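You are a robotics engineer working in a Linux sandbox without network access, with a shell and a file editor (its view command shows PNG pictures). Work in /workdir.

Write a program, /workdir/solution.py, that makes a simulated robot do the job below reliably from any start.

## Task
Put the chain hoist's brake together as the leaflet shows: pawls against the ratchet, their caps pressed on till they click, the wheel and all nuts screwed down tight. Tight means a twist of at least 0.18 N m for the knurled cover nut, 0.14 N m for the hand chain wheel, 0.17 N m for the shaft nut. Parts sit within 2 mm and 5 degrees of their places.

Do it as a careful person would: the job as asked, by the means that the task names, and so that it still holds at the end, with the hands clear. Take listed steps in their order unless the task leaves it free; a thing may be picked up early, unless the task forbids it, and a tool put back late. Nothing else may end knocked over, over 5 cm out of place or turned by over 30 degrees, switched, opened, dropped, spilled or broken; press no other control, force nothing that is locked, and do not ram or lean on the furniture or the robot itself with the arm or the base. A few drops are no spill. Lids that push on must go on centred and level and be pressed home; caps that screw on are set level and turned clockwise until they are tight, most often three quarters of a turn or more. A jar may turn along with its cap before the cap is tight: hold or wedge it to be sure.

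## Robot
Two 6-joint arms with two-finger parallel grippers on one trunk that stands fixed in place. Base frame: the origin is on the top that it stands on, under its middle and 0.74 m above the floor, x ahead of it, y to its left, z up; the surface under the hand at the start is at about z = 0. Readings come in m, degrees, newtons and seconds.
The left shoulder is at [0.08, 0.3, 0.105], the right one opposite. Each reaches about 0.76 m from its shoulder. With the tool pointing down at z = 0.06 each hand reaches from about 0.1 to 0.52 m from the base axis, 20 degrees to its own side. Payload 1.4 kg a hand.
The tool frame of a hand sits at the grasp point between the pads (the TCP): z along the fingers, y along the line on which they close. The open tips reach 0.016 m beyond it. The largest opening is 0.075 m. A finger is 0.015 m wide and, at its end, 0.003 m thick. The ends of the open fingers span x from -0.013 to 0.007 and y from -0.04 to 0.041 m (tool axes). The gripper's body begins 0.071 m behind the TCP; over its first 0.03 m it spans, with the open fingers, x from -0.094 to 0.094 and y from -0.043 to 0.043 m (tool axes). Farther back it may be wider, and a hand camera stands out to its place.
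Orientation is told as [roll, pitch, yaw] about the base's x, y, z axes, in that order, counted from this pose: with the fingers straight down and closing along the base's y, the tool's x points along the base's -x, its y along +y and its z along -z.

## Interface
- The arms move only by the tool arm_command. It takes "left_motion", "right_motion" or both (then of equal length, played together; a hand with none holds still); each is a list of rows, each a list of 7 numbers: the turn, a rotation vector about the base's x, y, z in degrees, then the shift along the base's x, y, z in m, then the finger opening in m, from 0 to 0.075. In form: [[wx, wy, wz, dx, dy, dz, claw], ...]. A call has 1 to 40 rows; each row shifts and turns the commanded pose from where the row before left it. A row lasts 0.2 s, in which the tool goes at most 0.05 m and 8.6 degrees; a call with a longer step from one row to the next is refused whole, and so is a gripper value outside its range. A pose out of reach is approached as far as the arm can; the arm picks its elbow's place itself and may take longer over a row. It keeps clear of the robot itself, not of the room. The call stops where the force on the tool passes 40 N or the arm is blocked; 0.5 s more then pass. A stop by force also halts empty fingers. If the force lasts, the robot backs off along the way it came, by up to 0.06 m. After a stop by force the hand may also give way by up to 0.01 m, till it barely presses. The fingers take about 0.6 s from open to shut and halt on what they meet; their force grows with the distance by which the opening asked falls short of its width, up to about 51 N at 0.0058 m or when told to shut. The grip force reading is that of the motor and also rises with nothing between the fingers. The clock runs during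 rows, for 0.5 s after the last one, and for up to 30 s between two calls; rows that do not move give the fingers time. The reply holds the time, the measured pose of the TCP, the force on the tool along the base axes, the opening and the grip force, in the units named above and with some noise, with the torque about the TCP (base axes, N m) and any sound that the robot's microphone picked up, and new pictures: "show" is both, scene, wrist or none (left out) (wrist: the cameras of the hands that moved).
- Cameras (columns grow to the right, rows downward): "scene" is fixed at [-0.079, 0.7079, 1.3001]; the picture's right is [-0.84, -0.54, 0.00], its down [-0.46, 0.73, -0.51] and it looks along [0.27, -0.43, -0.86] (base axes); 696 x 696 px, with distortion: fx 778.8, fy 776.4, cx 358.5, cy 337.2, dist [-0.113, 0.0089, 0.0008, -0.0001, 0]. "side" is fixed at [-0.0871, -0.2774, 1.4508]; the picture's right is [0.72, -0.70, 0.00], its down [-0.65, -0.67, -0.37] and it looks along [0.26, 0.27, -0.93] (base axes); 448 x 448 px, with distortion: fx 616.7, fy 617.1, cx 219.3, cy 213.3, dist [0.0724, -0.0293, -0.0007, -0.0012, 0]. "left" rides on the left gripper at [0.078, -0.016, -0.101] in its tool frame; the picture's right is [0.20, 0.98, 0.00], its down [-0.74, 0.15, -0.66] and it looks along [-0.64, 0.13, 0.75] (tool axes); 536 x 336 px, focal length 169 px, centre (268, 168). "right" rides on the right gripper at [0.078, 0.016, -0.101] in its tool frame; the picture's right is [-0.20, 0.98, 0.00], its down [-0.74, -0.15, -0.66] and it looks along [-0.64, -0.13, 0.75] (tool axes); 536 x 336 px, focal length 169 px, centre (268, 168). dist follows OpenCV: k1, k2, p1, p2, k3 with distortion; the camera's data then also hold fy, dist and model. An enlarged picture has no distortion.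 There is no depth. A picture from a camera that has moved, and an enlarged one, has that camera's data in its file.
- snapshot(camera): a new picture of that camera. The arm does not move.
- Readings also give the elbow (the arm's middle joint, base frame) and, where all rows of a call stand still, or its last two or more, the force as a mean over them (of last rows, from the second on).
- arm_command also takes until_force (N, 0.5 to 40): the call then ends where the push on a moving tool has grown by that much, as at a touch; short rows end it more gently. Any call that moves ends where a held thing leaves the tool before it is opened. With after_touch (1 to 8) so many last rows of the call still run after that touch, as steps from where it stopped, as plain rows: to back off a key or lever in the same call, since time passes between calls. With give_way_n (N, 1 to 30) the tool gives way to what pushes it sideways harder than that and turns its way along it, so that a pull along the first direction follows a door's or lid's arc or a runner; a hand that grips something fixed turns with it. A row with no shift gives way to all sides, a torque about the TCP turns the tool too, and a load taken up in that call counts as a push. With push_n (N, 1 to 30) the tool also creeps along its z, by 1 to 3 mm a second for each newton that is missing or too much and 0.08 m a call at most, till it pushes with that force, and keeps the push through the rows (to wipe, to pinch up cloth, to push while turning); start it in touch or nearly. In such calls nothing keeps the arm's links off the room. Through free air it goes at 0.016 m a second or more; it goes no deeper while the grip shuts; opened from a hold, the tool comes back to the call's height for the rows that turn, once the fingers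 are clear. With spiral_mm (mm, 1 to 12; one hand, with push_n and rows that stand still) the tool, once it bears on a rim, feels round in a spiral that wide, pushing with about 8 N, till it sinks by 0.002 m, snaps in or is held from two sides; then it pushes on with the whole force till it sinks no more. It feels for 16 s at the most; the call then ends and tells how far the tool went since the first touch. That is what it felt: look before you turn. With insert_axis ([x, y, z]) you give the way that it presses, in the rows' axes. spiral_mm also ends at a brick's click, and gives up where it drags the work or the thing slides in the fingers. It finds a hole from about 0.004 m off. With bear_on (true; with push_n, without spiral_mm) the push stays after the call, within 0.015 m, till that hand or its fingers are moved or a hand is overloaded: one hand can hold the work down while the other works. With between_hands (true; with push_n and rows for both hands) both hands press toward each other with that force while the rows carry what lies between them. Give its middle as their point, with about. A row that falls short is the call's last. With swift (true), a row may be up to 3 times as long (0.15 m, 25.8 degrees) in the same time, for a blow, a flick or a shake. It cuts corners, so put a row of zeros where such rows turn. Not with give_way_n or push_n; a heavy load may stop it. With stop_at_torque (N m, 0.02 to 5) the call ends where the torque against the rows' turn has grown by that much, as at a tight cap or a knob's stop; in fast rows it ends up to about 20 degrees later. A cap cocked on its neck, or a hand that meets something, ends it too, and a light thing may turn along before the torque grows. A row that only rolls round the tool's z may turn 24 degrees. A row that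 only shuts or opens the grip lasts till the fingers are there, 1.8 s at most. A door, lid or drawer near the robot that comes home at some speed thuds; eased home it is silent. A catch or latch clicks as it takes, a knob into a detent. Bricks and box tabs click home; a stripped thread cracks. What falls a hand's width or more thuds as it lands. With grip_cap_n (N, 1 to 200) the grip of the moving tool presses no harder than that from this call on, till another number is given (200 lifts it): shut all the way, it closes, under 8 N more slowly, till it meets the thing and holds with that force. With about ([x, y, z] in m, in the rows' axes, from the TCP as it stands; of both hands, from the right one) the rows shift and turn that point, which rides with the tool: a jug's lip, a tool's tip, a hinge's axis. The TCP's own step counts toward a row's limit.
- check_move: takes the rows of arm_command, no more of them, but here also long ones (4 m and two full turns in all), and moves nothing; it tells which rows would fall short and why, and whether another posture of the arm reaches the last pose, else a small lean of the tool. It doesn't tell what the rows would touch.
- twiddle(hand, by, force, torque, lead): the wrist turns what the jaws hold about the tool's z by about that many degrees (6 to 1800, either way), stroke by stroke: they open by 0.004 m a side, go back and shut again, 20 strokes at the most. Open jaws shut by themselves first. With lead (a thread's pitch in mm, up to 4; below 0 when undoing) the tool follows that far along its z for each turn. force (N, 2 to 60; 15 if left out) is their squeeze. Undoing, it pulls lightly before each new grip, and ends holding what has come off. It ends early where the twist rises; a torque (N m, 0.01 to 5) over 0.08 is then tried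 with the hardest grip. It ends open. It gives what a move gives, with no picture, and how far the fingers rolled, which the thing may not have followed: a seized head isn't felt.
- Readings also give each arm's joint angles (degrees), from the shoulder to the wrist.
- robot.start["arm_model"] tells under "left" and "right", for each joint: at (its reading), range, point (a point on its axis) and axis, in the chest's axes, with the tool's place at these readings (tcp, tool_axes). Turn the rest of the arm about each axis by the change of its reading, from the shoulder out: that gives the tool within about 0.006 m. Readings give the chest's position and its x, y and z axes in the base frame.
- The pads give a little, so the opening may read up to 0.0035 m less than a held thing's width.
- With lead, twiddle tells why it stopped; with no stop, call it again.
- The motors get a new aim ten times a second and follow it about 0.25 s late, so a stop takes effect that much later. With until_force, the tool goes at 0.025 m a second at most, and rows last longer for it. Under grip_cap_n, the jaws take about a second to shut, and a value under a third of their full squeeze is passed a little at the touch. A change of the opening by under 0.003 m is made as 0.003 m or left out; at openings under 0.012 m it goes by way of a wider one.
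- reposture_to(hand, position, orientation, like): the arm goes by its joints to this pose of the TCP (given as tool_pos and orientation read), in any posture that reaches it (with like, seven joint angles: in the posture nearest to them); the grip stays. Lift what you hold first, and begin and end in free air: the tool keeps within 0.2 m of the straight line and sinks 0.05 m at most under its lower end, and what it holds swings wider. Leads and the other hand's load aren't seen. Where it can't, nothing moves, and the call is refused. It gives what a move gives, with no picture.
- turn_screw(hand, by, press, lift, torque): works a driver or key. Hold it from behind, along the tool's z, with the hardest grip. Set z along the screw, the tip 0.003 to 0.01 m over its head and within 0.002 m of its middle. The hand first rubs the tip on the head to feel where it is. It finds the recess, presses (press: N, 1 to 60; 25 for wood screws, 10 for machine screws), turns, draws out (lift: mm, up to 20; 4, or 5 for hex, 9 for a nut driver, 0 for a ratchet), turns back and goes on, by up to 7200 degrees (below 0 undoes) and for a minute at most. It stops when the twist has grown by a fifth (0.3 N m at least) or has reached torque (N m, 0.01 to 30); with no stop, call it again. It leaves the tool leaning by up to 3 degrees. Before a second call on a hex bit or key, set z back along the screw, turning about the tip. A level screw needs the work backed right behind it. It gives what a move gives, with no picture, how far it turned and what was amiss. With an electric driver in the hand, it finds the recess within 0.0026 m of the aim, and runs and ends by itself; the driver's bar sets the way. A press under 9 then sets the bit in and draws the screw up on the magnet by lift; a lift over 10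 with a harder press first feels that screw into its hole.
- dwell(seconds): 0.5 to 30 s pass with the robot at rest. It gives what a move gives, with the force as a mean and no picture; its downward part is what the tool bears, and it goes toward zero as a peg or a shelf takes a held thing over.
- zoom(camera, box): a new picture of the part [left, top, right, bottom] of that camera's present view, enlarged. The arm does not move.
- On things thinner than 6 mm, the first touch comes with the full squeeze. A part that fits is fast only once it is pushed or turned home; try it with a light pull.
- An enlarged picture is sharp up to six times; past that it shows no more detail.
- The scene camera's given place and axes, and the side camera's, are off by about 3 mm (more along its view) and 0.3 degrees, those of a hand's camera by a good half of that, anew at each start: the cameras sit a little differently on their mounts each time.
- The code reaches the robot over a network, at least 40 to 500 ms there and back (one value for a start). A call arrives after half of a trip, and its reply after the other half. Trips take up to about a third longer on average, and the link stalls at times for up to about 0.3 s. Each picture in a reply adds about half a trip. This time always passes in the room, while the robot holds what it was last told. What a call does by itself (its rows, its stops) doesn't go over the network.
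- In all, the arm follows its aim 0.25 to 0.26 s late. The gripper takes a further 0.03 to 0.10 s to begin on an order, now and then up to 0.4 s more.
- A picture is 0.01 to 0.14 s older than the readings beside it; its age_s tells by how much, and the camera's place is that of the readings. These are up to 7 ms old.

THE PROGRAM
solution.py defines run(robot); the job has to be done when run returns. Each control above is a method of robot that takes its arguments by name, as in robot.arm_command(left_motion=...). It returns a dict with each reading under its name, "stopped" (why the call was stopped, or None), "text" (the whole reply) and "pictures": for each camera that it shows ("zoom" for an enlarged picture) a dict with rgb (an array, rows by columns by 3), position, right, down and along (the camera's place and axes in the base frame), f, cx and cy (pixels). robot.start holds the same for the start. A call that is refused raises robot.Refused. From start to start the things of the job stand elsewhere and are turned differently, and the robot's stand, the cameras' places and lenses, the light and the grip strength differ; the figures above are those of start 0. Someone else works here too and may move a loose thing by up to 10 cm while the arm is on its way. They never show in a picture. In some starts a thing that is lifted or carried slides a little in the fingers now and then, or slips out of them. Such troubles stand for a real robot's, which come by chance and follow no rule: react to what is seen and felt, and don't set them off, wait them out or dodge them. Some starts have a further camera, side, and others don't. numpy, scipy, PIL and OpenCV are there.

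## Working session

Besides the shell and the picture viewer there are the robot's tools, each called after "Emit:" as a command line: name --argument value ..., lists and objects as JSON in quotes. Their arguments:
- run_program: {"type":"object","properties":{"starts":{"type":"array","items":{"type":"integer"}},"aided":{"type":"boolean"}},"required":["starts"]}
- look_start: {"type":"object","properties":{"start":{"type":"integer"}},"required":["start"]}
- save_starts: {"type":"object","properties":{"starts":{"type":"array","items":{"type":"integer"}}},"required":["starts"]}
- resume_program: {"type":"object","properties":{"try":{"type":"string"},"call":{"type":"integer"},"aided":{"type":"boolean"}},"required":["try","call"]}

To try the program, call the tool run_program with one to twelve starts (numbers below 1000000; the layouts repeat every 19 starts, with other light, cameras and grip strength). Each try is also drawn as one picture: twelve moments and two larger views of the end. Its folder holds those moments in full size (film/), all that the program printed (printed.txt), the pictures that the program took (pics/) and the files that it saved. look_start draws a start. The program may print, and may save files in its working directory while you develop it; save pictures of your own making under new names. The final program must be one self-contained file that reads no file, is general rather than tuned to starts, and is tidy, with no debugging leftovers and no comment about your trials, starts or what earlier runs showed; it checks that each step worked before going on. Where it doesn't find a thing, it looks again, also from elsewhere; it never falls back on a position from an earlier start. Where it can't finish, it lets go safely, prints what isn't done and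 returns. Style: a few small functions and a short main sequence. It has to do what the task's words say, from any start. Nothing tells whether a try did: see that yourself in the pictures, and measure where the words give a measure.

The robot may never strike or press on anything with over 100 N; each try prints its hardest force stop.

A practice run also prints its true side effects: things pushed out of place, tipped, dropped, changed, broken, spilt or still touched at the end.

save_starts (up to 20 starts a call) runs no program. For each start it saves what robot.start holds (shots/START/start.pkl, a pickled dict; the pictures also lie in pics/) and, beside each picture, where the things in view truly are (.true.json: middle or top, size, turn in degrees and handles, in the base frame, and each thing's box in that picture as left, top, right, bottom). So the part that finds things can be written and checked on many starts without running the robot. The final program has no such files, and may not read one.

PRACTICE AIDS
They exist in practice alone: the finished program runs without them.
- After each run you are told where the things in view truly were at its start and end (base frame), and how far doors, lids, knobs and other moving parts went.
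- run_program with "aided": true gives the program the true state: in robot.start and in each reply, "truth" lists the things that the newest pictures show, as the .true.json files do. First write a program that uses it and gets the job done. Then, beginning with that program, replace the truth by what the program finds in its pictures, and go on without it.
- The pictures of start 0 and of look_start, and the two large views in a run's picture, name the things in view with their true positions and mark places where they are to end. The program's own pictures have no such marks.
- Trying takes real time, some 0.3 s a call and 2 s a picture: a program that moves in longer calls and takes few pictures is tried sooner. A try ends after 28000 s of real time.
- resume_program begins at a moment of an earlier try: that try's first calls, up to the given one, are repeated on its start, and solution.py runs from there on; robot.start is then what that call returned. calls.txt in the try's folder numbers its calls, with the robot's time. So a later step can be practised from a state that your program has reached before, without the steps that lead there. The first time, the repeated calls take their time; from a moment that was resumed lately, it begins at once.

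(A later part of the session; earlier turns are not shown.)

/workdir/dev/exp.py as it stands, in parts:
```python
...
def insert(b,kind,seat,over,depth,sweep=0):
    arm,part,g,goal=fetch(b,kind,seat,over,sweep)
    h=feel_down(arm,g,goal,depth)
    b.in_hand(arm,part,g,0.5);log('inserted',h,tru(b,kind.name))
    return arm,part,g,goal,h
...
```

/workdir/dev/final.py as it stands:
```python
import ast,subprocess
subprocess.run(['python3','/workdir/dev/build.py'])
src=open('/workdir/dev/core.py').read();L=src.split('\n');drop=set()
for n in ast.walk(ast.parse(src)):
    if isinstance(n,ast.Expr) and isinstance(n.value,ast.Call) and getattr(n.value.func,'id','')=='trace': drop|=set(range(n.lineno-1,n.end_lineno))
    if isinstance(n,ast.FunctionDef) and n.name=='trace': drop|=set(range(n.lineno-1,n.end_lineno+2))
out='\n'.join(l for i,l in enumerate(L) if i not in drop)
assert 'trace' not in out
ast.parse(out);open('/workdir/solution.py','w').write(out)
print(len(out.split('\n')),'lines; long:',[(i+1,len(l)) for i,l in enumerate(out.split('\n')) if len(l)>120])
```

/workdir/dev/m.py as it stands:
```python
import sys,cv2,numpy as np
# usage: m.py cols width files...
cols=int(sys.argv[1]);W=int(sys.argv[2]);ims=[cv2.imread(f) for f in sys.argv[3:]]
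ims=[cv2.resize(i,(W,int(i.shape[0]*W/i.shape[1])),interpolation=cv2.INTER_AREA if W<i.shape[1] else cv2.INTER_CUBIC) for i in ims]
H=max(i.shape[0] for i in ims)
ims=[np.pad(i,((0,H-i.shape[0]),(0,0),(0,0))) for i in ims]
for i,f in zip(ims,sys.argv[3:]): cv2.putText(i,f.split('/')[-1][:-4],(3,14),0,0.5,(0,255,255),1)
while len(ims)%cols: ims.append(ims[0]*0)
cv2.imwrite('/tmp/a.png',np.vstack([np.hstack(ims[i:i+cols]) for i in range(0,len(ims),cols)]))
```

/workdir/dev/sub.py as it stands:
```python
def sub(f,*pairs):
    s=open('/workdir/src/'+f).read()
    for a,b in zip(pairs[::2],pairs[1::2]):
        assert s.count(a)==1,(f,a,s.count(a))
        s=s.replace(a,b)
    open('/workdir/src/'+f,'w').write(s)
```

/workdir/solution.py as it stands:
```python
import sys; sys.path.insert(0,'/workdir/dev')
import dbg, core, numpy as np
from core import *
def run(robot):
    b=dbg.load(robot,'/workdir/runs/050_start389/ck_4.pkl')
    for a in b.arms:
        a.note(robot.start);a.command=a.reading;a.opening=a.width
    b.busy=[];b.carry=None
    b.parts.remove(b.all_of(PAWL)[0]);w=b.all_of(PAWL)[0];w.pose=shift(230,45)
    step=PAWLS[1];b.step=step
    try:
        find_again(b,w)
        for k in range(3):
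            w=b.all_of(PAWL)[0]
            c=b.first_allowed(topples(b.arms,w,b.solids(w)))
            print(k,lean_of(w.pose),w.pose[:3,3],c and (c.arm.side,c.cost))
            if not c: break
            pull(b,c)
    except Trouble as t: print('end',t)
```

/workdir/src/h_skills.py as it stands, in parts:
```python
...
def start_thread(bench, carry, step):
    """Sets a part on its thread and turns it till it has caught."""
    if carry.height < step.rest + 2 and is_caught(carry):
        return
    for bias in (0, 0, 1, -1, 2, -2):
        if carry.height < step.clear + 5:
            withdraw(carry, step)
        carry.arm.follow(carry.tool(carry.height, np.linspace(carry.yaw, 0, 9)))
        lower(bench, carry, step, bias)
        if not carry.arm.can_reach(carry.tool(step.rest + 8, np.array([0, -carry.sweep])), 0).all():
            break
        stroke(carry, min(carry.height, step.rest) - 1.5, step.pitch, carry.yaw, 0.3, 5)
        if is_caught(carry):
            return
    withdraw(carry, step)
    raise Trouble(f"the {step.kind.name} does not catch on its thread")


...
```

Emit:
resume_program --try "050_start389" --call 373

```text
start 389: the program ran to its end; ended at 636 s after 29 calls; force stops 0; side effects: none; picture: runs/051_start389/film.png
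truly, at the start (base frame, m): brake hub middle [0.368, 0.575, 0.03], turned -106.0 degrees; friction disc middle [0.455, 0.553, 0.023], turned -106.0 degrees; friction disc middle [0.432, 0.47, 0.023], turned -106.0 degrees; bronze bush middle [0.346, 0.498, 0.024], turned -106.0 degrees; ratchet ring middle [0.408, 0.385, 0.024], turned -106.0 degrees; check washer middle [0.326, 0.426, 0.023], turned -106.0 degrees; pawl middle [0.203, -0.014, 0.004], turned -72.0 degrees; pawl middle [0.25, -0.111, 0.004], turned -65.0 degrees; wheel guard middle [0.572, -0.21, 0.009], turned 32.0 degrees; pawl cap middle [0.138, -0.152, 0.006], turned 130.0 degrees; knurled cover nut middle [0.417, -0.178, 0.007], turned 163.0 degrees; pawl cap middle [0.218, -0.331, 0.006], turned 32.0 degrees; knurled cover nut middle [0.355, -0.271, 0.007], turned -49.0 degrees; hand chain wheel middle [0.441, -0.037, 0.02], turned 128.0 degrees; shaft nut middle [0.317, -0.021, 0.006], turned 30.0 degrees; brake parts rest middle [0.388, 0.481, 0.011], turned -106.0 degrees
truly, at the end (base frame, m): brake hub middle [0.36, 0.15, 0.094], turned -180.0 degrees; friction disc middle [0.36, 0.15, 0.102], turned -163.0 degrees; friction disc middle [0.36, 0.15, 0.093], turned -157.0 degrees; bronze bush middle [0.36, 0.15, 0.097], turned -169.0 degrees; ratchet ring middle [0.361, 0.15, 0.097], turned -140.0 degrees; check washer middle [0.326, 0.426, 0.023], turned -106.0 degrees; pawl middle [0.398, 0.157, 0.097], turned 91.0 degrees; pawl middle [0.227, 0.03, 0.004], turned -120.0 degrees; wheel guard middle [0.572, -0.21, 0.009], turned 32.0 degrees; pawl cap middle [0.138, -0.152, 0.006], turned 130.0 degrees; knurled cover nut middle [0.417, -0.178, 0.007], turned 163.0 degrees;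 pawl cap middle [0.218, -0.331, 0.006], turned 32.0 degrees; knurled cover nut middle [0.355, -0.271, 0.007], turned -49.0 degrees; hand chain wheel middle [0.441, -0.037, 0.02], turned 128.0 degrees; shaft nut middle [0.317, -0.021, 0.006], turned 30.0 degrees; brake parts rest middle [0.388, 0.481, 0.011], turned -106.0 degrees
0 90.42336038970737 [225.44  48.09  10.54] ('left', np.float64(1.1905437862333583))
1 1.0275875853749084 [215.76  48.15   1.98] None
```

```bash
cd /workdir; grep -n snapshot runs/050_start389/calls.txt | tr '\n' ' '; sed -i 's/shift(230,45)/shift(195,40)/' solution.py
```

```text
3:3 0.8 s snapshot 19:19 49.8 s snapshot 42:42 71.7 s snapshot 47:47 76.6 s snapshot 48:48 77.1 s snapshot 374:374 495.8 s snapshot 391:391 575.1 s snapshot 411:411 665.0 s snapshot 431:431 755.2 s snapshot 450:450 836.6 s snapshot 468:468 926.8 s snapshot 487:487 1010.5 s snapshot 495:495 1077.1 s snapshot 656:656 1337.6 s snapshot 
```

Emit:
resume_program --try "050_start389" --call 410

```text
start 389: the program ran to its end; ended at 820 s after 33 calls; force stops 0; side effects: none; picture: runs/052_start389/film.png
truly, at the start (base frame, m): brake hub middle [0.368, 0.575, 0.03], turned -106.0 degrees; friction disc middle [0.455, 0.553, 0.023], turned -106.0 degrees; friction disc middle [0.432, 0.47, 0.023], turned -106.0 degrees; bronze bush middle [0.346, 0.498, 0.024], turned -106.0 degrees; ratchet ring middle [0.408, 0.385, 0.024], turned -106.0 degrees; check washer middle [0.326, 0.426, 0.023], turned -106.0 degrees; pawl middle [0.203, -0.014, 0.004], turned -72.0 degrees; pawl middle [0.25, -0.111, 0.004], turned -65.0 degrees; wheel guard middle [0.572, -0.21, 0.009], turned 32.0 degrees; pawl cap middle [0.138, -0.152, 0.006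], turned 130.0 degrees; knurled cover nut middle [0.417, -0.178, 0.007], turned 163.0 degrees; pawl cap middle [0.218, -0.331, 0.006], turned 32.0 degrees; knurled cover nut middle [0.355, -0.271, 0.007], turned -49.0 degrees; hand chain wheel middle [0.441, -0.037, 0.02], turned 128.0 degrees; shaft nut middle [0.317, -0.021, 0.006], turned 30.0 degrees; brake parts rest middle [0.388, 0.481, 0.011], turned -106.0 degrees
truly, at the end (base frame, m): brake hub middle [0.36, 0.15, 0.094], turned -180.0 degrees; friction disc middle [0.36, 0.15, 0.102], turned -163.0 degrees; friction disc middle [0.36, 0.15, 0.093], turned -157.0 degrees; ratchet ring middle [0.361, 0.15, 0.097], turned -140.0 degrees; check washer middle [0.326, 0.426, 0.023], turned -106.0 degrees; pawl middle [0.398, 0.157, 0.097], turned 91.0 degrees; pawl middle [0.198, 0.023, 0.004], turned -102.0 degrees; wheel guard middle [0.572, -0.21, 0.009], turned 32.0 degrees; pawl cap middle [0.138, -0.152, 0.006], turned 130.0 degrees; knurled cover nut middle [0.417, -0.178, 0.007], turned 163.0 degrees; pawl cap middle [0.218, -0.331, 0.006], turned 32.0 degrees; knurled cover nut middle [0.355, -0.271, 0.007], turned -49.0 degrees; hand chain wheel middle [0.441, -0.037, 0.02], turned 128.0 degrees; shaft nut middle [0.317, -0.021, 0.006], turned 30.0 degrees; brake parts rest middle [0.388, 0.481, 0.011], turned -106.0 degrees
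0 89.59403632166928 [204.61  42.51   9.31] ('left', np.float64(1.147449630757614))
1 0.9176899197063174 [183.62  38.21   0.79] None
```

Emit:
resume_program --try "050_start389" --call 449

```text
start 389: the program ran to its end; ended at 980 s after 32 calls; force stops 0; side effects: none; picture: runs/053_start389/film.png
truly, at the start (base frame, m): brake hub middle [0.368, 0.575, 0.03], turned -106.0 degrees; friction disc middle [0.455, 0.553, 0.023], turned -106.0 degrees; friction disc middle [0.432, 0.47, 0.023], turned -106.0 degrees; bronze bush middle [0.346, 0.498, 0.024], turned -106.0 degrees; ratchet ring middle [0.408, 0.385, 0.024], turned -106.0 degrees; check washer middle [0.326, 0.426, 0.023], turned -106.0 degrees; pawl middle [0.203, -0.014, 0.004], turned -72.0 degrees; pawl middle [0.25, -0.111, 0.004], turned -65.0 degrees; wheel guard middle [0.572, -0.21, 0.009], turned 32.0 degrees; pawl cap middle [0.138, -0.152, 0.006], turned 130.0 degrees; knurled cover nut middle [0.417, -0.178, 0.007], turned 163.0 degrees; pawl cap middle [0.218, -0.331, 0.006], turned 32.0 degrees; knurled cover nut middle [0.355, -0.271, 0.007], turned -49.0 degrees; hand chain wheel middle [0.441, -0.037, 0.02], turned 128.0 degrees; shaft nut middle [0.317, -0.021, 0.006], turned 30.0 degrees; brake parts rest middle [0.388, 0.481, 0.011], turned -106.0 degrees
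truly, at the end (base frame, m): brake hub middle [0.36, 0.15, 0.094], turned -180.0 degrees; friction disc middle [0.36, 0.15, 0.102], turned -163.0 degrees; ratchet ring middle [0.361, 0.15, 0.097], turned -140.0 degrees; check washer middle [0.326, 0.426, 0.023], turned -106.0 degrees; pawl middle [0.398, 0.157, 0.097], turned 91.0 degrees; pawl middle [0.185, 0.017, 0.004], turned -94.0 degrees; wheel guard middle [0.572, -0.21, 0.009], turned 32.0 degrees; pawl cap middle [0.138, -0.152, 0.006], turned 130.0 degrees; knurled cover nut middle [0.417, -0.178, 0.007], turned 163.0 degrees; pawl cap middle [0.218, -0.331, 0.006], turned 32.0 degrees; knurled cover nut middle [0.355, -0.271, 0.007], turned -49.0 degrees; hand chain wheel middle [0.441, -0.037, 0.02], turned 128.0 degrees; shaft nut middle [0.317, -0.021, 0.006], turned 30.0 degrees; chalk flask middle [0.1, -0.88, 0.051], turned -90.0 degrees; pocket tape middle [0.1, -0.955, 0.015], turned -90.0 degrees; chalk reel middle [0.01, -0.95, 0.016], turned -90.0 degrees
0 89.8819441356707 [178.06  35.48   8.98] ('left', np.float64(1.1496058453738829))
1 0.21199034339954487 [173.17  28.97   1.08] None
```

```bash
cd /workdir; python3 - <<'E'
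import sys; sys.path.insert(0,'/workdir/dev')
from sub import sub
sub('h_skills.py','np.array([0, -carry.sweep])), 0).all()','np.array([0, -carry.sweep])), -1).all()')
E
python3 dev/build.py; python3 dev/final.py; diff /tmp/solution_048.py solution.py; awk 'length>120' solution.py | wc -l; grep -n "trace\|open(\|pickle\|truth" solution.py; python3 -c "import ast;ast.parse(open('solution.py').read())"; cp solution.py /tmp/solution_054.py; rm -rf /tmp/src_054; cp -r src /tmp/src_054
```

```text
2030 lines; long: []
372c372,374
< HOIST = Fixture("hoist", MECHANISM + STAND, [*MECHANISM, *STAND[:3], HOOK, WALL], 130, np.arange(-80, 81, 10))
---
> NEXT_BENCH_THINGS = Prism(rectangle(105, 250, 135, -1020), 0, 260)
> HOIST = Fixture("hoist", MECHANISM + STAND, [*MECHANISM, *STAND[:3], HOOK, WALL, NEXT_BENCH_THINGS], 130,
>                 np.arange(-80, 81, 10))
1109c1111
<     """Ways to push a flat part that stands on its edge over onto its underside, best first."""
---
>     """Ways to tip a flat part that stands on its edge onto its underside with a rising push, best first."""
1112c1114
<     behind = shift(*(part.pose @ shift(3, 3, 22))[:2, 3], part.kind.bounds(part.pose)[:, 2].max() - 5)
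---
>     behind = shift(*(part.pose @ shift(3, 3, 22))[:2, 3], part.kind.bounds(part.pose)[:, 2].max() - 13)
1114c1116
<     return best_first(poking(arm, part, tools, shift(*-24 * part.pose[:2, 2]), 0, solids) for arm in arms)
---
>     return best_first(poking(arm, part, tools, shift(*-27 * part.pose[:2, 2], 14), 0, solids) for arm in arms)
1149c1151,1152
<     """Joint readings that lead to the goal by a short way with room to spare. A load is kept low."""
---
>     """Joint readings that lead to the goal by a short way with room to spare. A load is kept low, and the elbow
>     does not swing far back."""
1151a1155
>     lowest = np.minimum(LOWEST + [2, 48, 2, 2, 2, 2], ends.min(0) - [0, 5, 0, 0, 0, 0]).clip(LOWEST + 2)
1154c1158
<         corners = [ends[0], *np.clip(knots, LOWEST + 2, HIGHEST - 2), ends[1]]
---
>         corners = [ends[0], *np.clip(knots, lowest, HIGHEST - 2), ends[1]]
1658c1662
<     arm, part, way = carry.arm, carry.part, shift(*(carry.goal - carry.part.pose)[:2, 3])
---
>     arm, part, way = carry.arm, carry.part, shift(*(carry.goal - carry.part.pose)[:3, 3])
1859a1864,1865
>         if not carry.arm.can_reach(carry.tool(step.rest + 8, np.array([0, -carry.sweep])), -1).all():
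>             break
0
742:    def learn(self, view, found, truth, spread):
749:            misses = np.array([untwist(inv(self.camera(trial) @ seen) @ truth) for trial in trials])
```

```bash
cd /workdir; sed -i 's/def learn(self, view, found, truth, spread)/def learn(self, view, found, known, spread)/; s/@ seen) @ truth) for trial/@ seen) @ known) for trial/' src/d_arm.py; python3 dev/build.py; python3 dev/final.py; grep -c truth solution.py; grep -n "known" solution.py; cp solution.py /tmp/solution_054.py; rm -rf /tmp/src_054; cp -r src /tmp/src_054; for n in 475 478 481 482 483 485 488 489 493 496 499 503; do echo -n "$n:$((n%19)) "; done
```

```text
2030 lines; long: []
0
3:Every part is known by a small solid model whose edges are fitted to the pictures. The fixed hoist serves as
742:    def learn(self, view, found, known, spread):
743:        """Corrects the errors from the sighting of a thing whose pose is known to within the spread."""
749:            misses = np.array([untwist(inv(self.camera(trial) @ seen) @ known) for trial in trials])
1307:        """Takes the tool to a pose round all that is known."""
1399:        """Finds a lying part near where it is thought to be. From one on a known level, the hand learns its height."""
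475:0 478:3 481:6 482:7 483:8 485:10 488:13 489:14 493:18 496:2 499:5 503:9 
```

Emit:
run_program --starts '[475,478,481,482,483,485,488,489,493,496,499,503]'

```text
start 475: the program ran to its end; ended at 1912 s after 1189 calls; force stops 0; side effects: none; picture: runs/054_start475/film.png
truly, at the start (base frame, m): brake hub middle [0.356, 0.449, 0.03], turned -123.0 degrees; friction disc middle [0.433, 0.403, 0.023], turned -123.0 degrees; friction disc middle [0.387, 0.331, 0.023], turned -123.0 degrees; bronze bush middle [0.313, 0.382, 0.024], turned -123.0 degrees; ratchet ring middle [0.338, 0.256, 0.024], turned -123.0 degrees; check washer middle [0.272, 0.32, 0.023], turned -123.0 degrees; pawl middle [0.218, -0.125, 0.004], turned -79.0 degrees; pawl middle [0.311, -0.098, 0.004], turned -75.0 degrees; wheel guard middle [0.45, -0.26, 0.009], turned 173.0 degrees; pawl cap middle [0.317, -0.181, 0.006], turned -78.0 degrees; knurled cover nut middle [0.382, -0.164, 0.007], turned -86.0 degrees; pawl cap middle [0.127, -0.219, 0.006], turned 119.0 degrees; knurled cover nut middle [0.279, -0.396, 0.007], turned 31.0 degrees; hand chain wheel middle [0.499, -0.104, 0.02], turned -2.0 degrees; shaft nut middle [0.1, -0.002, 0.006], turned -113.0 degrees; brake parts rest middle [0.348, 0.354, 0.011], turned -123.0 degrees
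truly, at the end (base frame, m): brake hub middle [0.36, 0.05, 0.094], turned 173.0 degrees; friction disc middle [0.361, 0.05, 0.093], turned 174.0 degrees; friction disc middle [0.36, 0.049, 0.102], turned -176.0 degrees; bronze bush middle [0.36, 0.05, 0.097], turned -180.0 degrees; ratchet ring middle [0.36, 0.05, 0.097], turned 179.0 degrees; check washer middle [0.36, 0.049, 0.146], turned 161.0 degrees; pawl middle [0.321, 0.043, 0.097], turned -89.0 degrees; pawl middle [0.399, 0.057, 0.097], turned 90.0 degrees; wheel guard middle [0.36, 0.051, 0.156], turned -90.0 degrees; pawl cap middle [0.407, 0.05, 0.107], turned -42.0 degrees; knurled cover nut middle [0.36, 0.12, 0.171], turned -25.0 degrees; pawl cap middle [0.313, 0.05, 0.107], turned -157.0 degrees; knurled cover nut middle [0.36, -0.02, 0.171], turned -166.0 degrees; hand chain wheel middle [0.36, 0.05, 0.123], turned 59.0 degrees; shaft nut middle [0.36, 0.05, 0.153], turned 73.0 degrees; chalk flask middle [0.1, -0.98, 0.051], turned -90.0 degrees
Mishap: the friction disc does not go over its pin.

start 478: the program ran to its end; ended at 1622 s after 1016 calls; force stops 0; side effects: none; picture: runs/054_start478/film.png
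truly, at the start (base frame, m): brake hub middle [0.268, 0.466, 0.03], turned -101.0 degrees; friction disc middle [0.357, 0.453, 0.023], turned -101.0 degrees; friction disc middle [0.342, 0.368, 0.023], turned -101.0 degrees; bronze bush middle [0.254, 0.388, 0.024], turned -101.0 degrees; ratchet ring middle [0.325, 0.281, 0.024], turned -101.0 degrees; check washer middle [0.24, 0.314, 0.023], turned -101.0 degrees; pawl middle [0.147, -0.037, 0.004], turned -86.0 degrees; pawl middle [0.082, -0.034, 0.004], turned -80.0 degrees; wheel guard middle [0.196, -0.353, 0.009], turned 74.0 degrees; pawl cap middle [0.029, -0.094, 0.006], turned 60.0 degrees; knurled cover nut middle [0.194, -0.219, 0.007], turned -106.0 degrees; pawl cap middle [-0.007, -0.181, 0.006], turned -177.0 degrees; knurled cover nut middle [0.367, -0.226, 0.007], turned 18.0 degrees; hand chain wheel middle [0.368, -0.072, 0.02], turned 166.0 degrees; shaft nut middle [0.152, 0.034, 0.006], turned 126.0 degrees; brake parts rest middle [0.297, 0.374, 0.011], turned -101.0 degrees
truly, at the end (base frame, m): brake hub middle [0.31, 0.1, 0.094], turned -179.0 degrees; friction disc middle [0.311, 0.1, 0.093], turned -176.0 degrees; friction disc middle [0.311, 0.1, 0.102], turned -176.0 degrees; bronze bush middle [0.311, 0.1, 0.097], turned 158.0 degrees; ratchet ring middle [0.311, 0.1, 0.097], turned 180.0 degrees; check washer middle [0.31, 0.099, 0.146], turned 158.0 degrees; pawl middle [0.348, 0.107, 0.097], turned 91.0 degrees; pawl middle [0.272, 0.093, 0.097], turned -87.0 degrees; wheel guard middle [0.311, 0.1, 0.156], turned -90.0 degrees; pawl cap middle [0.357, 0.1, 0.107], turned -28.0 degrees; knurled cover nut middle [0.31, 0.17, 0.171], turned 6.0 degrees; pawl cap middle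 [0.263, 0.1, 0.107], turned -146.0 degrees; knurled cover nut middle [0.31, 0.03, 0.171], turned 74.0 degrees; hand chain wheel middle [0.31, 0.1, 0.123], turned -83.0 degrees; shaft nut middle [0.31, 0.1, 0.153], turned -107.0 degrees; chalk flask middle [0.05, -0.93, 0.051], turned -90.0 degrees

start 481: the program ran to its end; ended at 1823 s after 1160 calls; force stops 0; side effects: none; picture: runs/054_start481/film.png
truly, at the start (base frame, m): brake hub middle [0.237, 0.446, 0.03], turned -87.0 degrees; friction disc middle [0.327, 0.454, 0.023], turned -87.0 degrees; friction disc middle [0.332, 0.368, 0.023], turned -87.0 degrees; bronze bush middle [0.242, 0.366, 0.024], turned -87.0 degrees; ratchet ring middle [0.337, 0.279, 0.024], turned -87.0 degrees; check washer middle [0.246, 0.291, 0.023], turned -87.0 degrees; pawl middle [0.324, -0.12, 0.004], turned -56.0 degrees; pawl middle [0.241, -0.21, 0.004], turned -101.0 degrees; wheel guard middle [0.506, -0.336, 0.009], turned -27.0 degrees; pawl cap middle [0.247, -0.159, 0.006], turned 84.0 degrees; knurled cover nut middle [0.385, -0.257, 0.007], turned -103.0 degrees; pawl cap middle [0.325, -0.402, 0.006], turned -160.0 degrees; knurled cover nut middle [0.295, -0.273, 0.007], turned -15.0 degrees; hand chain wheel middle [0.47, -0.155, 0.02], turned 96.0 degrees; shaft nut middle [0.258, 0.005, 0.006], turned -1.0 degrees; brake parts rest middle [0.287, 0.363, 0.011], turned -87.0 degrees
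truly, at the end (base frame, m): brake hub middle [0.36, 0.05, 0.094], turned 171.0 degrees; friction disc middle [0.361, 0.049, 0.093], turned 175.0 degrees; friction disc middle [0.36, 0.05, 0.102], turned -177.0 degrees; bronze bush middle [0.36, 0.049, 0.097], turned 170.0 degrees; ratchet ring middle [0.36, 0.049, 0.097], turned -100.0 degrees; check washer middle [0.36, 0.049, 0.146], turned -65.0 degrees; pawl middle [0.399, 0.057, 0.097], turned 92.0 degrees; pawl middle [0.322, 0.043, 0.097], turned -88.0 degrees; wheel guard middle [0.36, 0.051, 0.156], turned 90.0 degrees; knurled cover nut middle [0.36, -0.02, 0.171], turned -15.0 degrees; pawl cap middle [0.313, 0.05, 0.107], turned -87.0 degrees; knurled cover nut middle [0.36, 0.12, 0.171], turned 72.0 degrees; hand chain wheel middle [0.36, 0.05, 0.123], turned 178.0 degrees; chalk flask middle [0.1, -0.98, 0.051], turned -90.0 degrees; brake parts rest middle [0.287, 0.363, 0.011], turned -87.0 degrees; pocket tape middle [0.1, -1.055, 0.015], turned -90.0 degrees
Mishap: the pawl does not sit right.
Mishap: the pawl cap is not where it was.

start 482: the program ran to its end; ended at 1819 s after 1102 calls; force stops 0; side effects: none; picture: runs/054_start482/film.png
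truly, at the start (base frame, m): brake hub middle [0.174, 0.207, 0.03], turned -94.0 degrees; friction disc middle [0.264, 0.204, 0.023], turned -94.0 degrees; friction disc middle [0.258, 0.118, 0.023], turned -94.0 degrees; bronze bush middle [0.169, 0.127, 0.024], turned -94.0 degrees; ratchet ring middle [0.252, 0.029, 0.024], turned -94.0 degrees; check washer middle [0.164, 0.052, 0.023], turned -94.0 degrees; pawl middle [0.266, -0.306, 0.004], turned -73.0 degrees; pawl middle [0.356, -0.318, 0.004], turned -59.0 degrees; wheel guard middle [0.518, -0.543, 0.009], turned -135.0 degrees; pawl cap middle [0.235, -0.369, 0.006], turned -98.0 degrees; knurled cover nut middle [0.347, -0.536, 0.007], turned 175.0 degrees; pawl cap middle [0.288, -0.584, 0.006], turned -31.0 degrees; knurled cover nut middle [0.373, -0.427, 0.007], turned 75.0 degrees; hand chain wheel middle [0.515, -0.339, 0.02], turned 79.0 degrees; shaft nut middle [0.154, -0.302, 0.006], turned 66.0 degrees; brake parts rest middle [0.213, 0.119, 0.011], turned -94.0 degrees
truly, at the end (base frame, m): check washer middle [0.361, -0.15, 0.146], turned -128.0 degrees; pawl middle [0.322, -0.157, 0.097], turned -89.0 degrees; wheel guard middle [0.36, -0.149, 0.156], turned -90.0 degrees; pawl cap middle [0.313, -0.15, 0.107], turned -4.0 degrees; knurled cover nut middle [0.36, -0.08, 0.171], turned -47.0 degrees; knurled cover nut middle [0.36, -0.22, 0.171], turned 162.0 degrees; hand chain wheel middle [0.36, -0.15, 0.123], turned 170.0 degrees; shaft nut middle [0.36, -0.15, 0.153], turned 83.0 degrees; packing block middle [0.24, 0.915, 0.018], turned -90.0 degrees
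Mishap: the right arm was stopped on its way: stopped in row 13 (right hand): the arm was blocked (arm near the robot's body); the commanded pose is now the measured one.
Mishap: the shaft nut is not where it was.

start 483: the program ran to its end; ended at 1895 s after 960 calls; force stops 0; side effects: none; picture: runs/054_start483/film.png
truly, at the start (base frame, m): brake hub middle [0.248, 0.286, 0.03], turned -73.0 degrees; friction disc middle [0.333, 0.316, 0.023], turned -73.0 degrees; friction disc middle [0.359, 0.234, 0.023], turned -73.0 degrees; bronze bush middle [0.272, 0.21, 0.024], turned -73.0 degrees; ratchet ring middle [0.386, 0.149, 0.024], turned -73.0 degrees; check washer middle [0.295, 0.138, 0.023], turned -73.0 degrees; pawl middle [0.282, -0.266, 0.004], turned -79.0 degrees; pawl middle [0.212, -0.298, 0.004], turned -122.0 degrees; wheel guard middle [0.512, -0.542, 0.009], turned -49.0 degrees; pawl cap middle [0.198, -0.378, 0.006], turned 35.0 degrees; knurled cover nut middle [0.314, -0.35, 0.007], turned 78.0 degrees; pawl cap middle [0.236, -0.422, 0.006], turned -2.0 degrees; knurled cover nut middle [0.244, -0.516, 0.007], turned -9.0 degrees; hand chain wheel middle [0.429, -0.266, 0.02], turned 155.0 degrees; shaft nut middle [0.173, -0.204, 0.006], turned 132.0 degrees; brake parts rest middle [0.317, 0.218, 0.011], turned -73.0 degrees
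truly, at the end (base frame, m): brake hub middle [0.36, -0.1, 0.094], turned -59.0 degrees; friction disc middle [0.36, -0.101, 0.102], turned -96.0 degrees; friction disc middle [0.36, -0.1, 0.093], turned -115.0 degrees; bronze bush middle [0.361, -0.1, 0.097], turned -108.0 degrees; ratchet ring middle [0.36, -0.101, 0.097], turned -119.0 degrees; check washer middle [0.36, -0.1, 0.146], turned -111.0 degrees; pawl middle [0.398, -0.093, 0.097], turned 92.0 degrees; pawl middle [0.322, -0.107, 0.097], turned -89.0 degrees; wheel guard middle [0.36, -0.099, 0.156], turned 90.0 degrees; pawl cap middle [0.313, -0.1, 0.107], turned 150.0 degrees; knurled cover nut middle [0.36, -0.17, 0.171], turned 165.0 degrees; pawl cap middle [0.407, -0.1, 0.107], turned -9.0 degrees; knurled cover nut middle [0.36, -0.03, 0.171], turned 140.0 degrees; hand chain wheel middle [0.36, -0.1, 0.123], turned -120.0 degrees; shaft nut middle [0.36, -0.1, 0.153], turned 143.0 degrees; packing block middle [0.24, 0.965, 0.018], turned -90.0 degrees
Mishap: the pawl cap is not where it was.

start 485: the program ran to its end; ended at 1921 s after 971 calls; force stops 0; side effects: none; picture: runs/054_start485/film.png
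truly, at the start (base frame, m): brake hub middle [0.45, 0.483, 0.03], turned -126.0 degrees; friction disc middle [0.525, 0.433, 0.023], turned -126.0 degrees; friction disc middle [0.474, 0.363, 0.023], turned -126.0 degrees; bronze bush middle [0.403, 0.419, 0.024], turned -126.0 degrees; ratchet ring middle [0.422, 0.291, 0.024], turned -126.0 degrees; check washer middle [0.359, 0.358, 0.023], turned -126.0 degrees; pawl middle [0.182, 0.178, 0.004], turned -102.0 degrees; pawl middle [0.241, 0.008, 0.004], turned -149.0 degrees; wheel guard middle [0.241, -0.272, 0.009], turned -44.0 degrees; pawl cap middle [0.16, -0.023, 0.006], turned -137.0 degrees; knurled cover nut middle [0.125, -0.054, 0.007], turned -151.0 degrees; pawl cap middle [0.065, -0.106, 0.006], turned -124.0 degrees; knurled cover nut middle [0.139, -0.157, 0.007], turned 143.0 degrees; hand chain wheel middle [0.27, -0.098, 0.02], turned -138.0 degrees; shaft nut middle [0.239, 0.223, 0.006], turned 158.0 degrees; brake parts rest middle [0.437, 0.388, 0.011], turned -126.0 degrees
truly, at the end (base frame, m): brake hub middle [0.361, 0.134, 0.094], turned 176.0 degrees; friction disc middle [0.36, 0.134, 0.102], turned -170.0 degrees; friction disc middle [0.361, 0.134, 0.093], turned -169.0 degrees; bronze bush middle [0.361, 0.133, 0.097], turned -174.0 degrees; ratchet ring middle [0.36, 0.133, 0.097], turned -164.0 degrees; check washer middle [0.361, 0.134, 0.146], turned 161.0 degrees; pawl middle [0.328, 0.156, 0.097], turned -135.0 degrees; pawl middle [0.393, 0.112, 0.097], turned 47.0 degrees; wheel guard middle [0.361, 0.135, 0.156], turned 45.0 degrees; pawl cap middle [0.394, 0.101, 0.107], turned -98.0 degrees; knurled cover nut middle [0.41, 0.184, 0.171], turned -5.0 degrees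; pawl cap middle [0.327, 0.168, 0.107], turned -17.0 degrees; knurled cover nut middle [0.311, 0.085, 0.171], turned -70.0 degrees; hand chain wheel middle [0.361, 0.134, 0.123], turned -69.0 degrees; shaft nut middle [0.361, 0.134, 0.153], turned -32.0 degrees; tool holder leaflet middle [-0.255, -0.65, 0.133], turned -135.0 degrees

start 488: the program ran to its end; ended at 1813 s after 1073 calls; force stops 0; side effects: none; picture: runs/054_start488/film.png
truly, at the start (base frame, m): brake hub middle [0.223, 0.337, 0.03], turned -68.0 degrees; friction disc middle [0.306, 0.373, 0.023], turned -68.0 degrees; friction disc middle [0.338, 0.293, 0.023], turned -68.0 degrees; bronze bush middle [0.253, 0.262, 0.024], turned -68.0 degrees; ratchet ring middle [0.371, 0.21, 0.024], turned -68.0 degrees; check washer middle [0.281, 0.193, 0.023], turned -68.0 degrees; pawl middle [0.18, -0.086, 0.004], turned -80.0 degrees; pawl middle [0.086, -0.156, 0.004], turned -61.0 degrees; wheel guard middle [0.458, -0.176, 0.009], turned 100.0 degrees; pawl cap middle [0.18, -0.141, 0.006], turned 50.0 degrees; knurled cover nut middle [0.252, -0.269, 0.007], turned -146.0 degrees; pawl cap middle [0.195, -0.416, 0.006], turned -77.0 degrees; knurled cover nut middle [0.321, -0.311, 0.007], turned 102.0 degrees; hand chain wheel middle [0.305, -0.178, 0.02], turned -94.0 degrees; shaft nut middle [0.123, -0.024, 0.006], turned -83.0 degrees; brake parts rest middle [0.297, 0.274, 0.011], turned -68.0 degrees
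truly, at the end (base frame, m): brake hub middle [0.31, 0.0, 0.094], turned -94.0 degrees; friction disc middle [0.31, -0.001, 0.102], turned -94.0 degrees; friction disc middle [0.311, -0.001, 0.093], turned -99.0 degrees; bronze bush middle [0.311, 0.0, 0.097], turned -70.0 degrees; ratchet ring middle [0.311, 0.001, 0.097], turned -107.0 degrees; check washer middle [0.31, 0.0, 0.146], turned -90.0 degrees; pawl middle [0.349, 0.007, 0.097], turned 91.0 degrees; pawl middle [0.272, -0.007, 0.097], turned -87.0 degrees; wheel guard middle [0.31, 0.001, 0.156], turned 90.0 degrees; pawl cap middle [0.357, 0.0, 0.107], turned 66.0 degrees; knurled cover nut middle [0.31, 0.07, 0.171], turned -62.0 degrees; pawl cap middle [0.263, 0.0, 0.107], turned 71.0 degrees; knurled cover nut middle [0.31, -0.07, 0.171], turned -165.0 degrees; hand chain wheel middle [0.31, 0.0, 0.123], turned -47.0 degrees; shaft nut middle [0.31, 0.0, 0.153], turned 64.0 degrees; chalk flask middle [0.05, -1.03, 0.051], turned -90.0 degrees

start 489: the program ran to its end; ended at 1814 s after 1175 calls; force stops 0; side effects: none; picture: runs/054_start489/film.png
truly, at the start (base frame, m): brake hub middle [0.325, 0.239, 0.03], turned -109.0 degrees; friction disc middle [0.411, 0.212, 0.023], turned -109.0 degrees; friction disc middle [0.383, 0.131, 0.023], turned -109.0 degrees; bronze bush middle [0.299, 0.164, 0.024], turned -109.0 degrees; ratchet ring middle [0.353, 0.047, 0.024], turned -109.0 degrees; check washer middle [0.274, 0.093, 0.023], turned -109.0 degrees; pawl middle [0.138, -0.2, 0.004], turned -115.0 degrees; pawl middle [0.238, -0.393, 0.004], turned -84.0 degrees; wheel guard middle [0.57, -0.414, 0.009], turned 26.0 degrees; pawl cap middle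 [0.129, -0.459, 0.006], turned 89.0 degrees; knurled cover nut middle [0.182, -0.386, 0.007], turned 152.0 degrees; pawl cap middle [0.149, -0.54, 0.006], turned 99.0 degrees; knurled cover nut middle [0.425, -0.56, 0.007], turned -48.0 degrees; hand chain wheel middle [0.397, -0.343, 0.02], turned -106.0 degrees; shaft nut middle [0.237, -0.167, 0.006], turned 16.0 degrees; brake parts rest middle [0.339, 0.144, 0.011], turned -109.0 degrees
truly, at the end (base frame, m): brake hub middle [0.36, -0.15, 0.094], turned -142.0 degrees; friction disc middle [0.358, -0.15, 0.104], turned 60.0 degrees; friction disc middle [0.361, -0.15, 0.093], turned -147.0 degrees; bronze bush middle [0.36, -0.15, 0.097], turned -140.0 degrees; ratchet ring middle [0.361, -0.15, 0.097], turned -160.0 degrees; check washer middle [0.361, -0.15, 0.146], turned -145.0 degrees; pawl middle [0.322, -0.157, 0.097], turned -89.0 degrees; pawl middle [0.398, -0.143, 0.097], turned 91.0 degrees; wheel guard middle [0.359, -0.149, 0.156], turned 90.0 degrees; pawl cap middle [0.313, -0.15, 0.107], turned -119.0 degrees; knurled cover nut middle [0.36, -0.22, 0.17], turned -48.0 degrees; pawl cap middle [0.407, -0.15, 0.107], turned -149.0 degrees; knurled cover nut middle [0.36, -0.08, 0.171], turned 70.0 degrees; hand chain wheel middle [0.36, -0.15, 0.125], turned 150.0 degrees; shaft nut middle [0.36, -0.15, 0.154], turned -129.0 degrees; packing block middle [0.24, 0.915, 0.018], turned -90.0 degrees

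start 493: the program ran to its end; ended at 869 s after 691 calls; force stops 0; side effects: none; picture: runs/054_start493/film.png
truly, at the start (base frame, m): brake hub middle [0.522, 0.569, 0.03], turned -162.0 degrees; friction disc middle [0.553, 0.485, 0.023], turned -162.0 degrees; friction disc middle [0.471, 0.458, 0.023], turned -162.0 degrees; bronze bush middle [0.446, 0.544, 0.024], turned -162.0 degrees; ratchet ring middle [0.387, 0.43, 0.024], turned -162.0 degrees; check washer middle [0.375, 0.521, 0.023], turned -162.0 degrees; pawl middle [0.2, 0.244, 0.004], turned -126.0 degrees; pawl middle [0.114, 0.187, 0.004], turned -113.0 degrees; wheel guard middle [0.18, -0.148, 0.009], turned -132.0 degrees; pawl cap middle [0.07, 0.074, 0.006], turned 98.0 degrees; knurled cover nut middle [0.207, -0.008, 0.007], turned 129.0 degrees; pawl cap middle [0.002, -0.08, 0.006], turned -55.0 degrees; knurled cover nut middle [0.116, -0.017, 0.007], turned -155.0 degrees; hand chain wheel middle [0.384, 0.008, 0.02], turned -65.0 degrees; shaft nut middle [0.277, 0.368, 0.006], turned -90.0 degrees; brake parts rest middle [0.455, 0.5, 0.011], turned -162.0 degrees
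truly, at the end (base frame, m): brake hub middle [0.361, 0.205, 0.094], turned 154.0 degrees; friction disc middle [0.361, 0.205, 0.102], turned 120.0 degrees; friction disc middle [0.36, 0.205, 0.093], turned 133.0 degrees; bronze bush middle [0.361, 0.205, 0.097], turned 139.0 degrees; ratchet ring middle [0.361, 0.205, 0.097], turned 168.0 degrees; check washer middle [0.375, 0.521, 0.023], turned -162.0 degrees; pawl middle [0.393, 0.183, 0.097], turned 45.0 degrees; pawl middle [0.112, 0.187, 0.004], turned -109.0 degrees; wheel guard middle [0.18, -0.148, 0.009], turned -132.0 degrees; pawl cap middle [0.07, 0.074, 0.006], turned 98.0 degrees; knurled cover nut middle [0.207, -0.008, 0.007], turned 129.0 degrees; pawl cap middle [0.002, -0.08, 0.006], turned -55.0 degrees; knurled cover nut middle [0.116, -0.017, 0.007], turned -155.0 degrees; hand chain wheel middle [0.384, 0.008, 0.02], turned -65.0 degrees; shaft nut middle [0.277, 0.368, 0.006], turned -90.0 degrees; brake parts rest middle [0.455, 0.5, 0.011], turned -162.0 degrees
Mishap: the ratchet ring does not sit right.
Mishap: the ratchet ring does not sit right.
Mishap: the ratchet ring does not sit right.
Mishap: the ratchet ring does not sit right.
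Mishap: the ratchet ring does not sit right.
Mishap: the friction disc does not sit right.
Mishap: the friction disc is not between the fingers.
Mishap: there is no free path for the left arm.
Mishap: the friction disc does not sit right.
Mishap: the friction disc does not sit right.
Mishap: the friction disc does not sit right.
Mishap: the friction disc does not sit right.
Mishap: the right arm is kept from its way.
Mishap: the right arm is kept from its way.
Mishap: the right arm is kept from its way.
Mishap: the right arm is kept from its way.
Mishap: the right arm is kept from its way.
Mishap: the right arm is kept from its way.
Mishap: the right arm is kept from its way.
Mishap: the right arm is kept from its way.
Mishap: the right arm is kept from its way.
Mishap: the right arm is kept from its way.
Mishap: the right arm is kept from its way.
Stopped: the right arm is kept from its way. Not done: pawl, pawl cap, pawl cap, hand chain wheel, check washer, shaft nut, wheel guard, knurled cover nut, knurled cover nut.
The hands are not clear: the right arm is kept from its way.

start 496: the program ran to its end; ended at 1774 s after 1064 calls; force stops 0; side effects: none; picture: runs/054_start496/film.png
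truly, at the start (base frame, m): brake hub middle [0.204, 0.489, 0.03], turned -83.0 degrees; friction disc middle [0.293, 0.503, 0.023], turned -83.0 degrees; friction disc middle [0.304, 0.418, 0.023], turned -83.0 degrees; bronze bush middle [0.215, 0.41, 0.024], turned -83.0 degrees; ratchet ring middle [0.316, 0.33, 0.024], turned -83.0 degrees; check washer middle [0.224, 0.335, 0.023], turned -83.0 degrees; pawl middle [0.204, 0.047, 0.004], turned -124.0 degrees; pawl middle [0.23, -0.057, 0.004], turned -60.0 degrees; wheel guard middle [0.582, -0.061, 0.009], turned 106.0 degrees; pawl cap middle [0.21, -0.185, 0.006], turned -3.0 degrees; knurled cover nut middle [0.303, -0.204, 0.007], turned -97.0 degrees; pawl cap middle [0.196, -0.123, 0.006], turned 153.0 degrees; knurled cover nut middle [0.459, -0.119, 0.007], turned 0.0 degrees; hand chain wheel middle [0.356, -0.064, 0.02], turned -5.0 degrees; shaft nut middle [0.168, -0.015, 0.006], turned -19.0 degrees; brake parts rest middle [0.26, 0.41, 0.011], turned -83.0 degrees
truly, at the end (base frame, m): brake hub middle [0.36, 0.15, 0.094], turned -158.0 degrees; friction disc middle [0.361, 0.151, 0.102], turned -157.0 degrees; bronze bush middle [0.361, 0.151, 0.097], turned 170.0 degrees; ratchet ring middle [0.361, 0.151, 0.097], turned -141.0 degrees; check washer middle [0.36, 0.15, 0.146], turned 171.0 degrees; pawl middle [0.398, 0.157, 0.097], turned 92.0 degrees; pawl middle [0.322, 0.143, 0.097], turned -88.0 degrees; wheel guard middle [0.36, 0.151, 0.156], turned 90.0 degrees; pawl cap middle [0.313, 0.15, 0.107], turned 35.0 degrees; knurled cover nut middle [0.36, 0.22, 0.171], turned 1.0 degrees; pawl cap middle [0.407, 0.15, 0.107], turned -158.0 degrees; knurled cover nut middle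 [0.36, 0.08, 0.171], turned 53.0 degrees; hand chain wheel middle [0.36, 0.15, 0.123], turned 59.0 degrees; shaft nut middle [0.36, 0.15, 0.153], turned 83.0 degrees; chalk flask middle [0.1, -0.88, 0.051], turned -90.0 degrees; brake parts rest middle [0.26, 0.41, 0.011], turned -83.0 degrees
Mishap: the pawl is not where it was.

start 499: the program ran to its end; ended at 1718 s after 1092 calls; force stops 0; side effects: none; picture: runs/054_start499/film.png
truly, at the start (base frame, m): brake hub middle [0.338, 0.421, 0.03], turned -94.0 degrees; friction disc middle [0.428, 0.418, 0.023], turned -94.0 degrees; friction disc middle [0.422, 0.332, 0.023], turned -94.0 degrees; bronze bush middle [0.332, 0.341, 0.024], turned -94.0 degrees; ratchet ring middle [0.416, 0.243, 0.024], turned -94.0 degrees; check washer middle [0.327, 0.266, 0.023], turned -94.0 degrees; pawl middle [0.2, -0.046, 0.004], turned -63.0 degrees; pawl middle [0.367, -0.109, 0.004], turned -116.0 degrees; wheel guard middle [0.594, -0.266, 0.009], turned -3.0 degrees; pawl cap middle [0.155, -0.237, 0.006], turned -164.0 degrees; knurled cover nut middle [0.307, -0.248, 0.007], turned 11.0 degrees; pawl cap middle [0.227, -0.192, 0.006], turned 2.0 degrees; knurled cover nut middle [0.202, -0.362, 0.007], turned 164.0 degrees; hand chain wheel middle [0.492, -0.053, 0.02], turned -126.0 degrees; shaft nut middle [0.179, -0.108, 0.006], turned -47.0 degrees; brake parts rest middle [0.377, 0.333, 0.011], turned -94.0 degrees
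truly, at the end (base frame, m): brake hub middle [0.36, 0.05, 0.094], turned -161.0 degrees; friction disc middle [0.36, 0.049, 0.093], turned 171.0 degrees; friction disc middle [0.36, 0.049, 0.102], turned 107.0 degrees; bronze bush middle [0.36, 0.049, 0.097], turned 107.0 degrees; ratchet ring middle [0.36, 0.049, 0.098], turned 179.0 degrees; check washer middle [0.36, 0.05, 0.146], turned -80.0 degrees; pawl middle [0.322, 0.043, 0.097], turned -89.0 degrees; wheel guard middle [0.359, 0.049, 0.156], turned 90.0 degrees; pawl cap middle [0.313, 0.05, 0.107], turned -88.0 degrees; knurled cover nut middle [0.36, 0.12, 0.171], turned 102.0 degrees; knurled cover nut middle [0.36, -0.02, 0.171], turned -18.0 degrees; hand chain wheel middle [0.36, 0.05, 0.123], turned -73.0 degrees; shaft nut middle [0.36, 0.05, 0.153], turned 74.0 degrees; chalk flask middle [0.1, -0.98, 0.051], turned -90.0 degrees; pocket tape middle [0.1, -1.055, 0.015], turned -90.0 degrees; chalk reel middle [0.01, -1.05, 0.016], turned -90.0 degrees
Mishap: the ratchet ring does not sit right.
Mishap: the hand chain wheel is not between the fingers.

start 503: the program ran to its end; ended at 1707 s after 1126 calls; force stops 0; side effects: none; picture: runs/054_start503/film.png
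truly, at the start (base frame, m): brake hub middle [0.368, 0.575, 0.03], turned -106.0 degrees; friction disc middle [0.455, 0.553, 0.023], turned -106.0 degrees; friction disc middle [0.432, 0.47, 0.023], turned -106.0 degrees; bronze bush middle [0.346, 0.498, 0.024], turned -106.0 degrees; ratchet ring middle [0.408, 0.385, 0.024], turned -106.0 degrees; check washer middle [0.326, 0.426, 0.023], turned -106.0 degrees; pawl middle [0.203, -0.014, 0.004], turned -72.0 degrees; pawl middle [0.25, -0.111, 0.004], turned -65.0 degrees; wheel guard middle [0.572, -0.21, 0.009], turned 32.0 degrees; pawl cap middle [0.138, -0.152, 0.006], turned 130.0 degrees; knurled cover nut middle [0.417, -0.178, 0.007], turned 163.0 degrees; pawl cap middle [0.218, -0.331, 0.006], turned 32.0 degrees; knurled cover nut middle [0.355, -0.271, 0.007], turned -49.0 degrees; hand chain wheel middle [0.441, -0.037, 0.02], turned 128.0 degrees; shaft nut middle [0.317, -0.021, 0.006], turned 30.0 degrees; brake parts rest middle [0.388, 0.481, 0.011], turned -106.0 degrees
truly, at the end (base frame, m): brake hub middle [0.36, 0.15, 0.094], turned -179.0 degrees; friction disc middle [0.36, 0.15, 0.102], turned -161.0 degrees; friction disc middle [0.36, 0.149, 0.093], turned -155.0 degrees; bronze bush middle [0.36, 0.149, 0.097], turned -168.0 degrees; ratchet ring middle [0.361, 0.149, 0.097], turned -137.0 degrees; check washer middle [0.361, 0.15, 0.146], turned -171.0 degrees; pawl middle [0.322, 0.143, 0.097], turned -88.0 degrees; pawl middle [0.399, 0.157, 0.097], turned 89.0 degrees; wheel guard middle [0.361, 0.151, 0.156], turned 90.0 degrees; pawl cap middle [0.407, 0.15, 0.107], turned -168.0 degrees; knurled cover nut middle [0.36, 0.22, 0.171], turned -103.0 degrees; pawl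 cap middle [0.313, 0.15, 0.107], turned 158.0 degrees; knurled cover nut middle [0.36, 0.08, 0.171], turned 35.0 degrees; hand chain wheel middle [0.36, 0.15, 0.123], turned -180.0 degrees; shaft nut middle [0.36, 0.15, 0.153], turned 143.0 degrees; chalk flask middle [0.1, -0.88, 0.051], turned -90.0 degrees
Mishap: the pawl does not sit right.
```

```bash
cd /workdir; tail -75 runs/054_start493/calls.txt | tr '\n' ';'; ls runs/054_start493/film; python3 dev/m.py 3 600 runs/054_start493/film/{06,07,08,09,10,11}*.png
```

```text
617 785.7 s zoom;618 786.8 s arm_command;619 787.6 s arm_command;620 788.8 s arm_command;621 788.9 s zoom;622 790.0 s arm_command;623 791.1 s arm_command;624 791.9 s arm_command;625 793.2 s arm_command;626 794.4 s arm_command;627 795.4 s arm_command;628 796.6 s arm_command;629 796.7 s zoom;630 804.3 s arm_command;631 804.4 s zoom;632 805.4 s arm_command;633 806.4 s arm_command;634 807.1 s arm_command;635 807.9 s arm_command;636 808.7 s arm_command;637 809.5 s arm_command;638 810.3 s arm_command;639 811.1 s arm_command;640 811.2 s zoom;641 812.4 s arm_command;642 813.4 s arm_command;643 814.4 s arm_command;644 815.4 s arm_command;645 816.4 s arm_command;646 817.2 s arm_command;647 818.0 s arm_command;648 819.0 s arm_command;649 819.7 s arm_command;650 819.8 s zoom;651 821.4 s arm_command;652 822.2 s arm_command;653 823.5 s arm_command;654 824.7 s arm_command;655 824.8 s zoom;656 825.1 s zoom;657 827.9 s check_move;658 835.1 s arm_command;659 835.2 s check_move;660 835.3 s check_move;661 842.6 s arm_command;662 842.7 s zoom;663 844.2 s arm_command;664 845.5 s arm_command;665 846.9 s arm_command;666 848.0 s arm_command;667 849.8 s arm_command;668 850.8 s arm_command;669 851.5 s arm_command;670 852.3 s arm_command;671 853.1 s arm_command;672 853.9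 s arm_command;673 854.7 s arm_command;674 855.5 s arm_command;675 856.3 s arm_command;676 857.1 s arm_command;677 857.9 s arm_command;678 858.6 s arm_command;679 859.4 s arm_command;680 860.2 s arm_command;681 861.0 s arm_command;682 861.8 s arm_command;683 862.6 s arm_command;684 863.4 s arm_command;685 864.2 s arm_command;686 865.0 s arm_command;687 865.8 s arm_command;688 866.5 s arm_command;689 867.3 s arm_command;690 868.1 s arm_command;691 868.9 s arm_command;00_0s.png
01_41s.png
02_67s.png
03_91s.png
04_131s.png
05_185s.png
06_266s.png
07_388s.png
08_547s.png
09_653s.png
10_766s.png
11_869s.png
```

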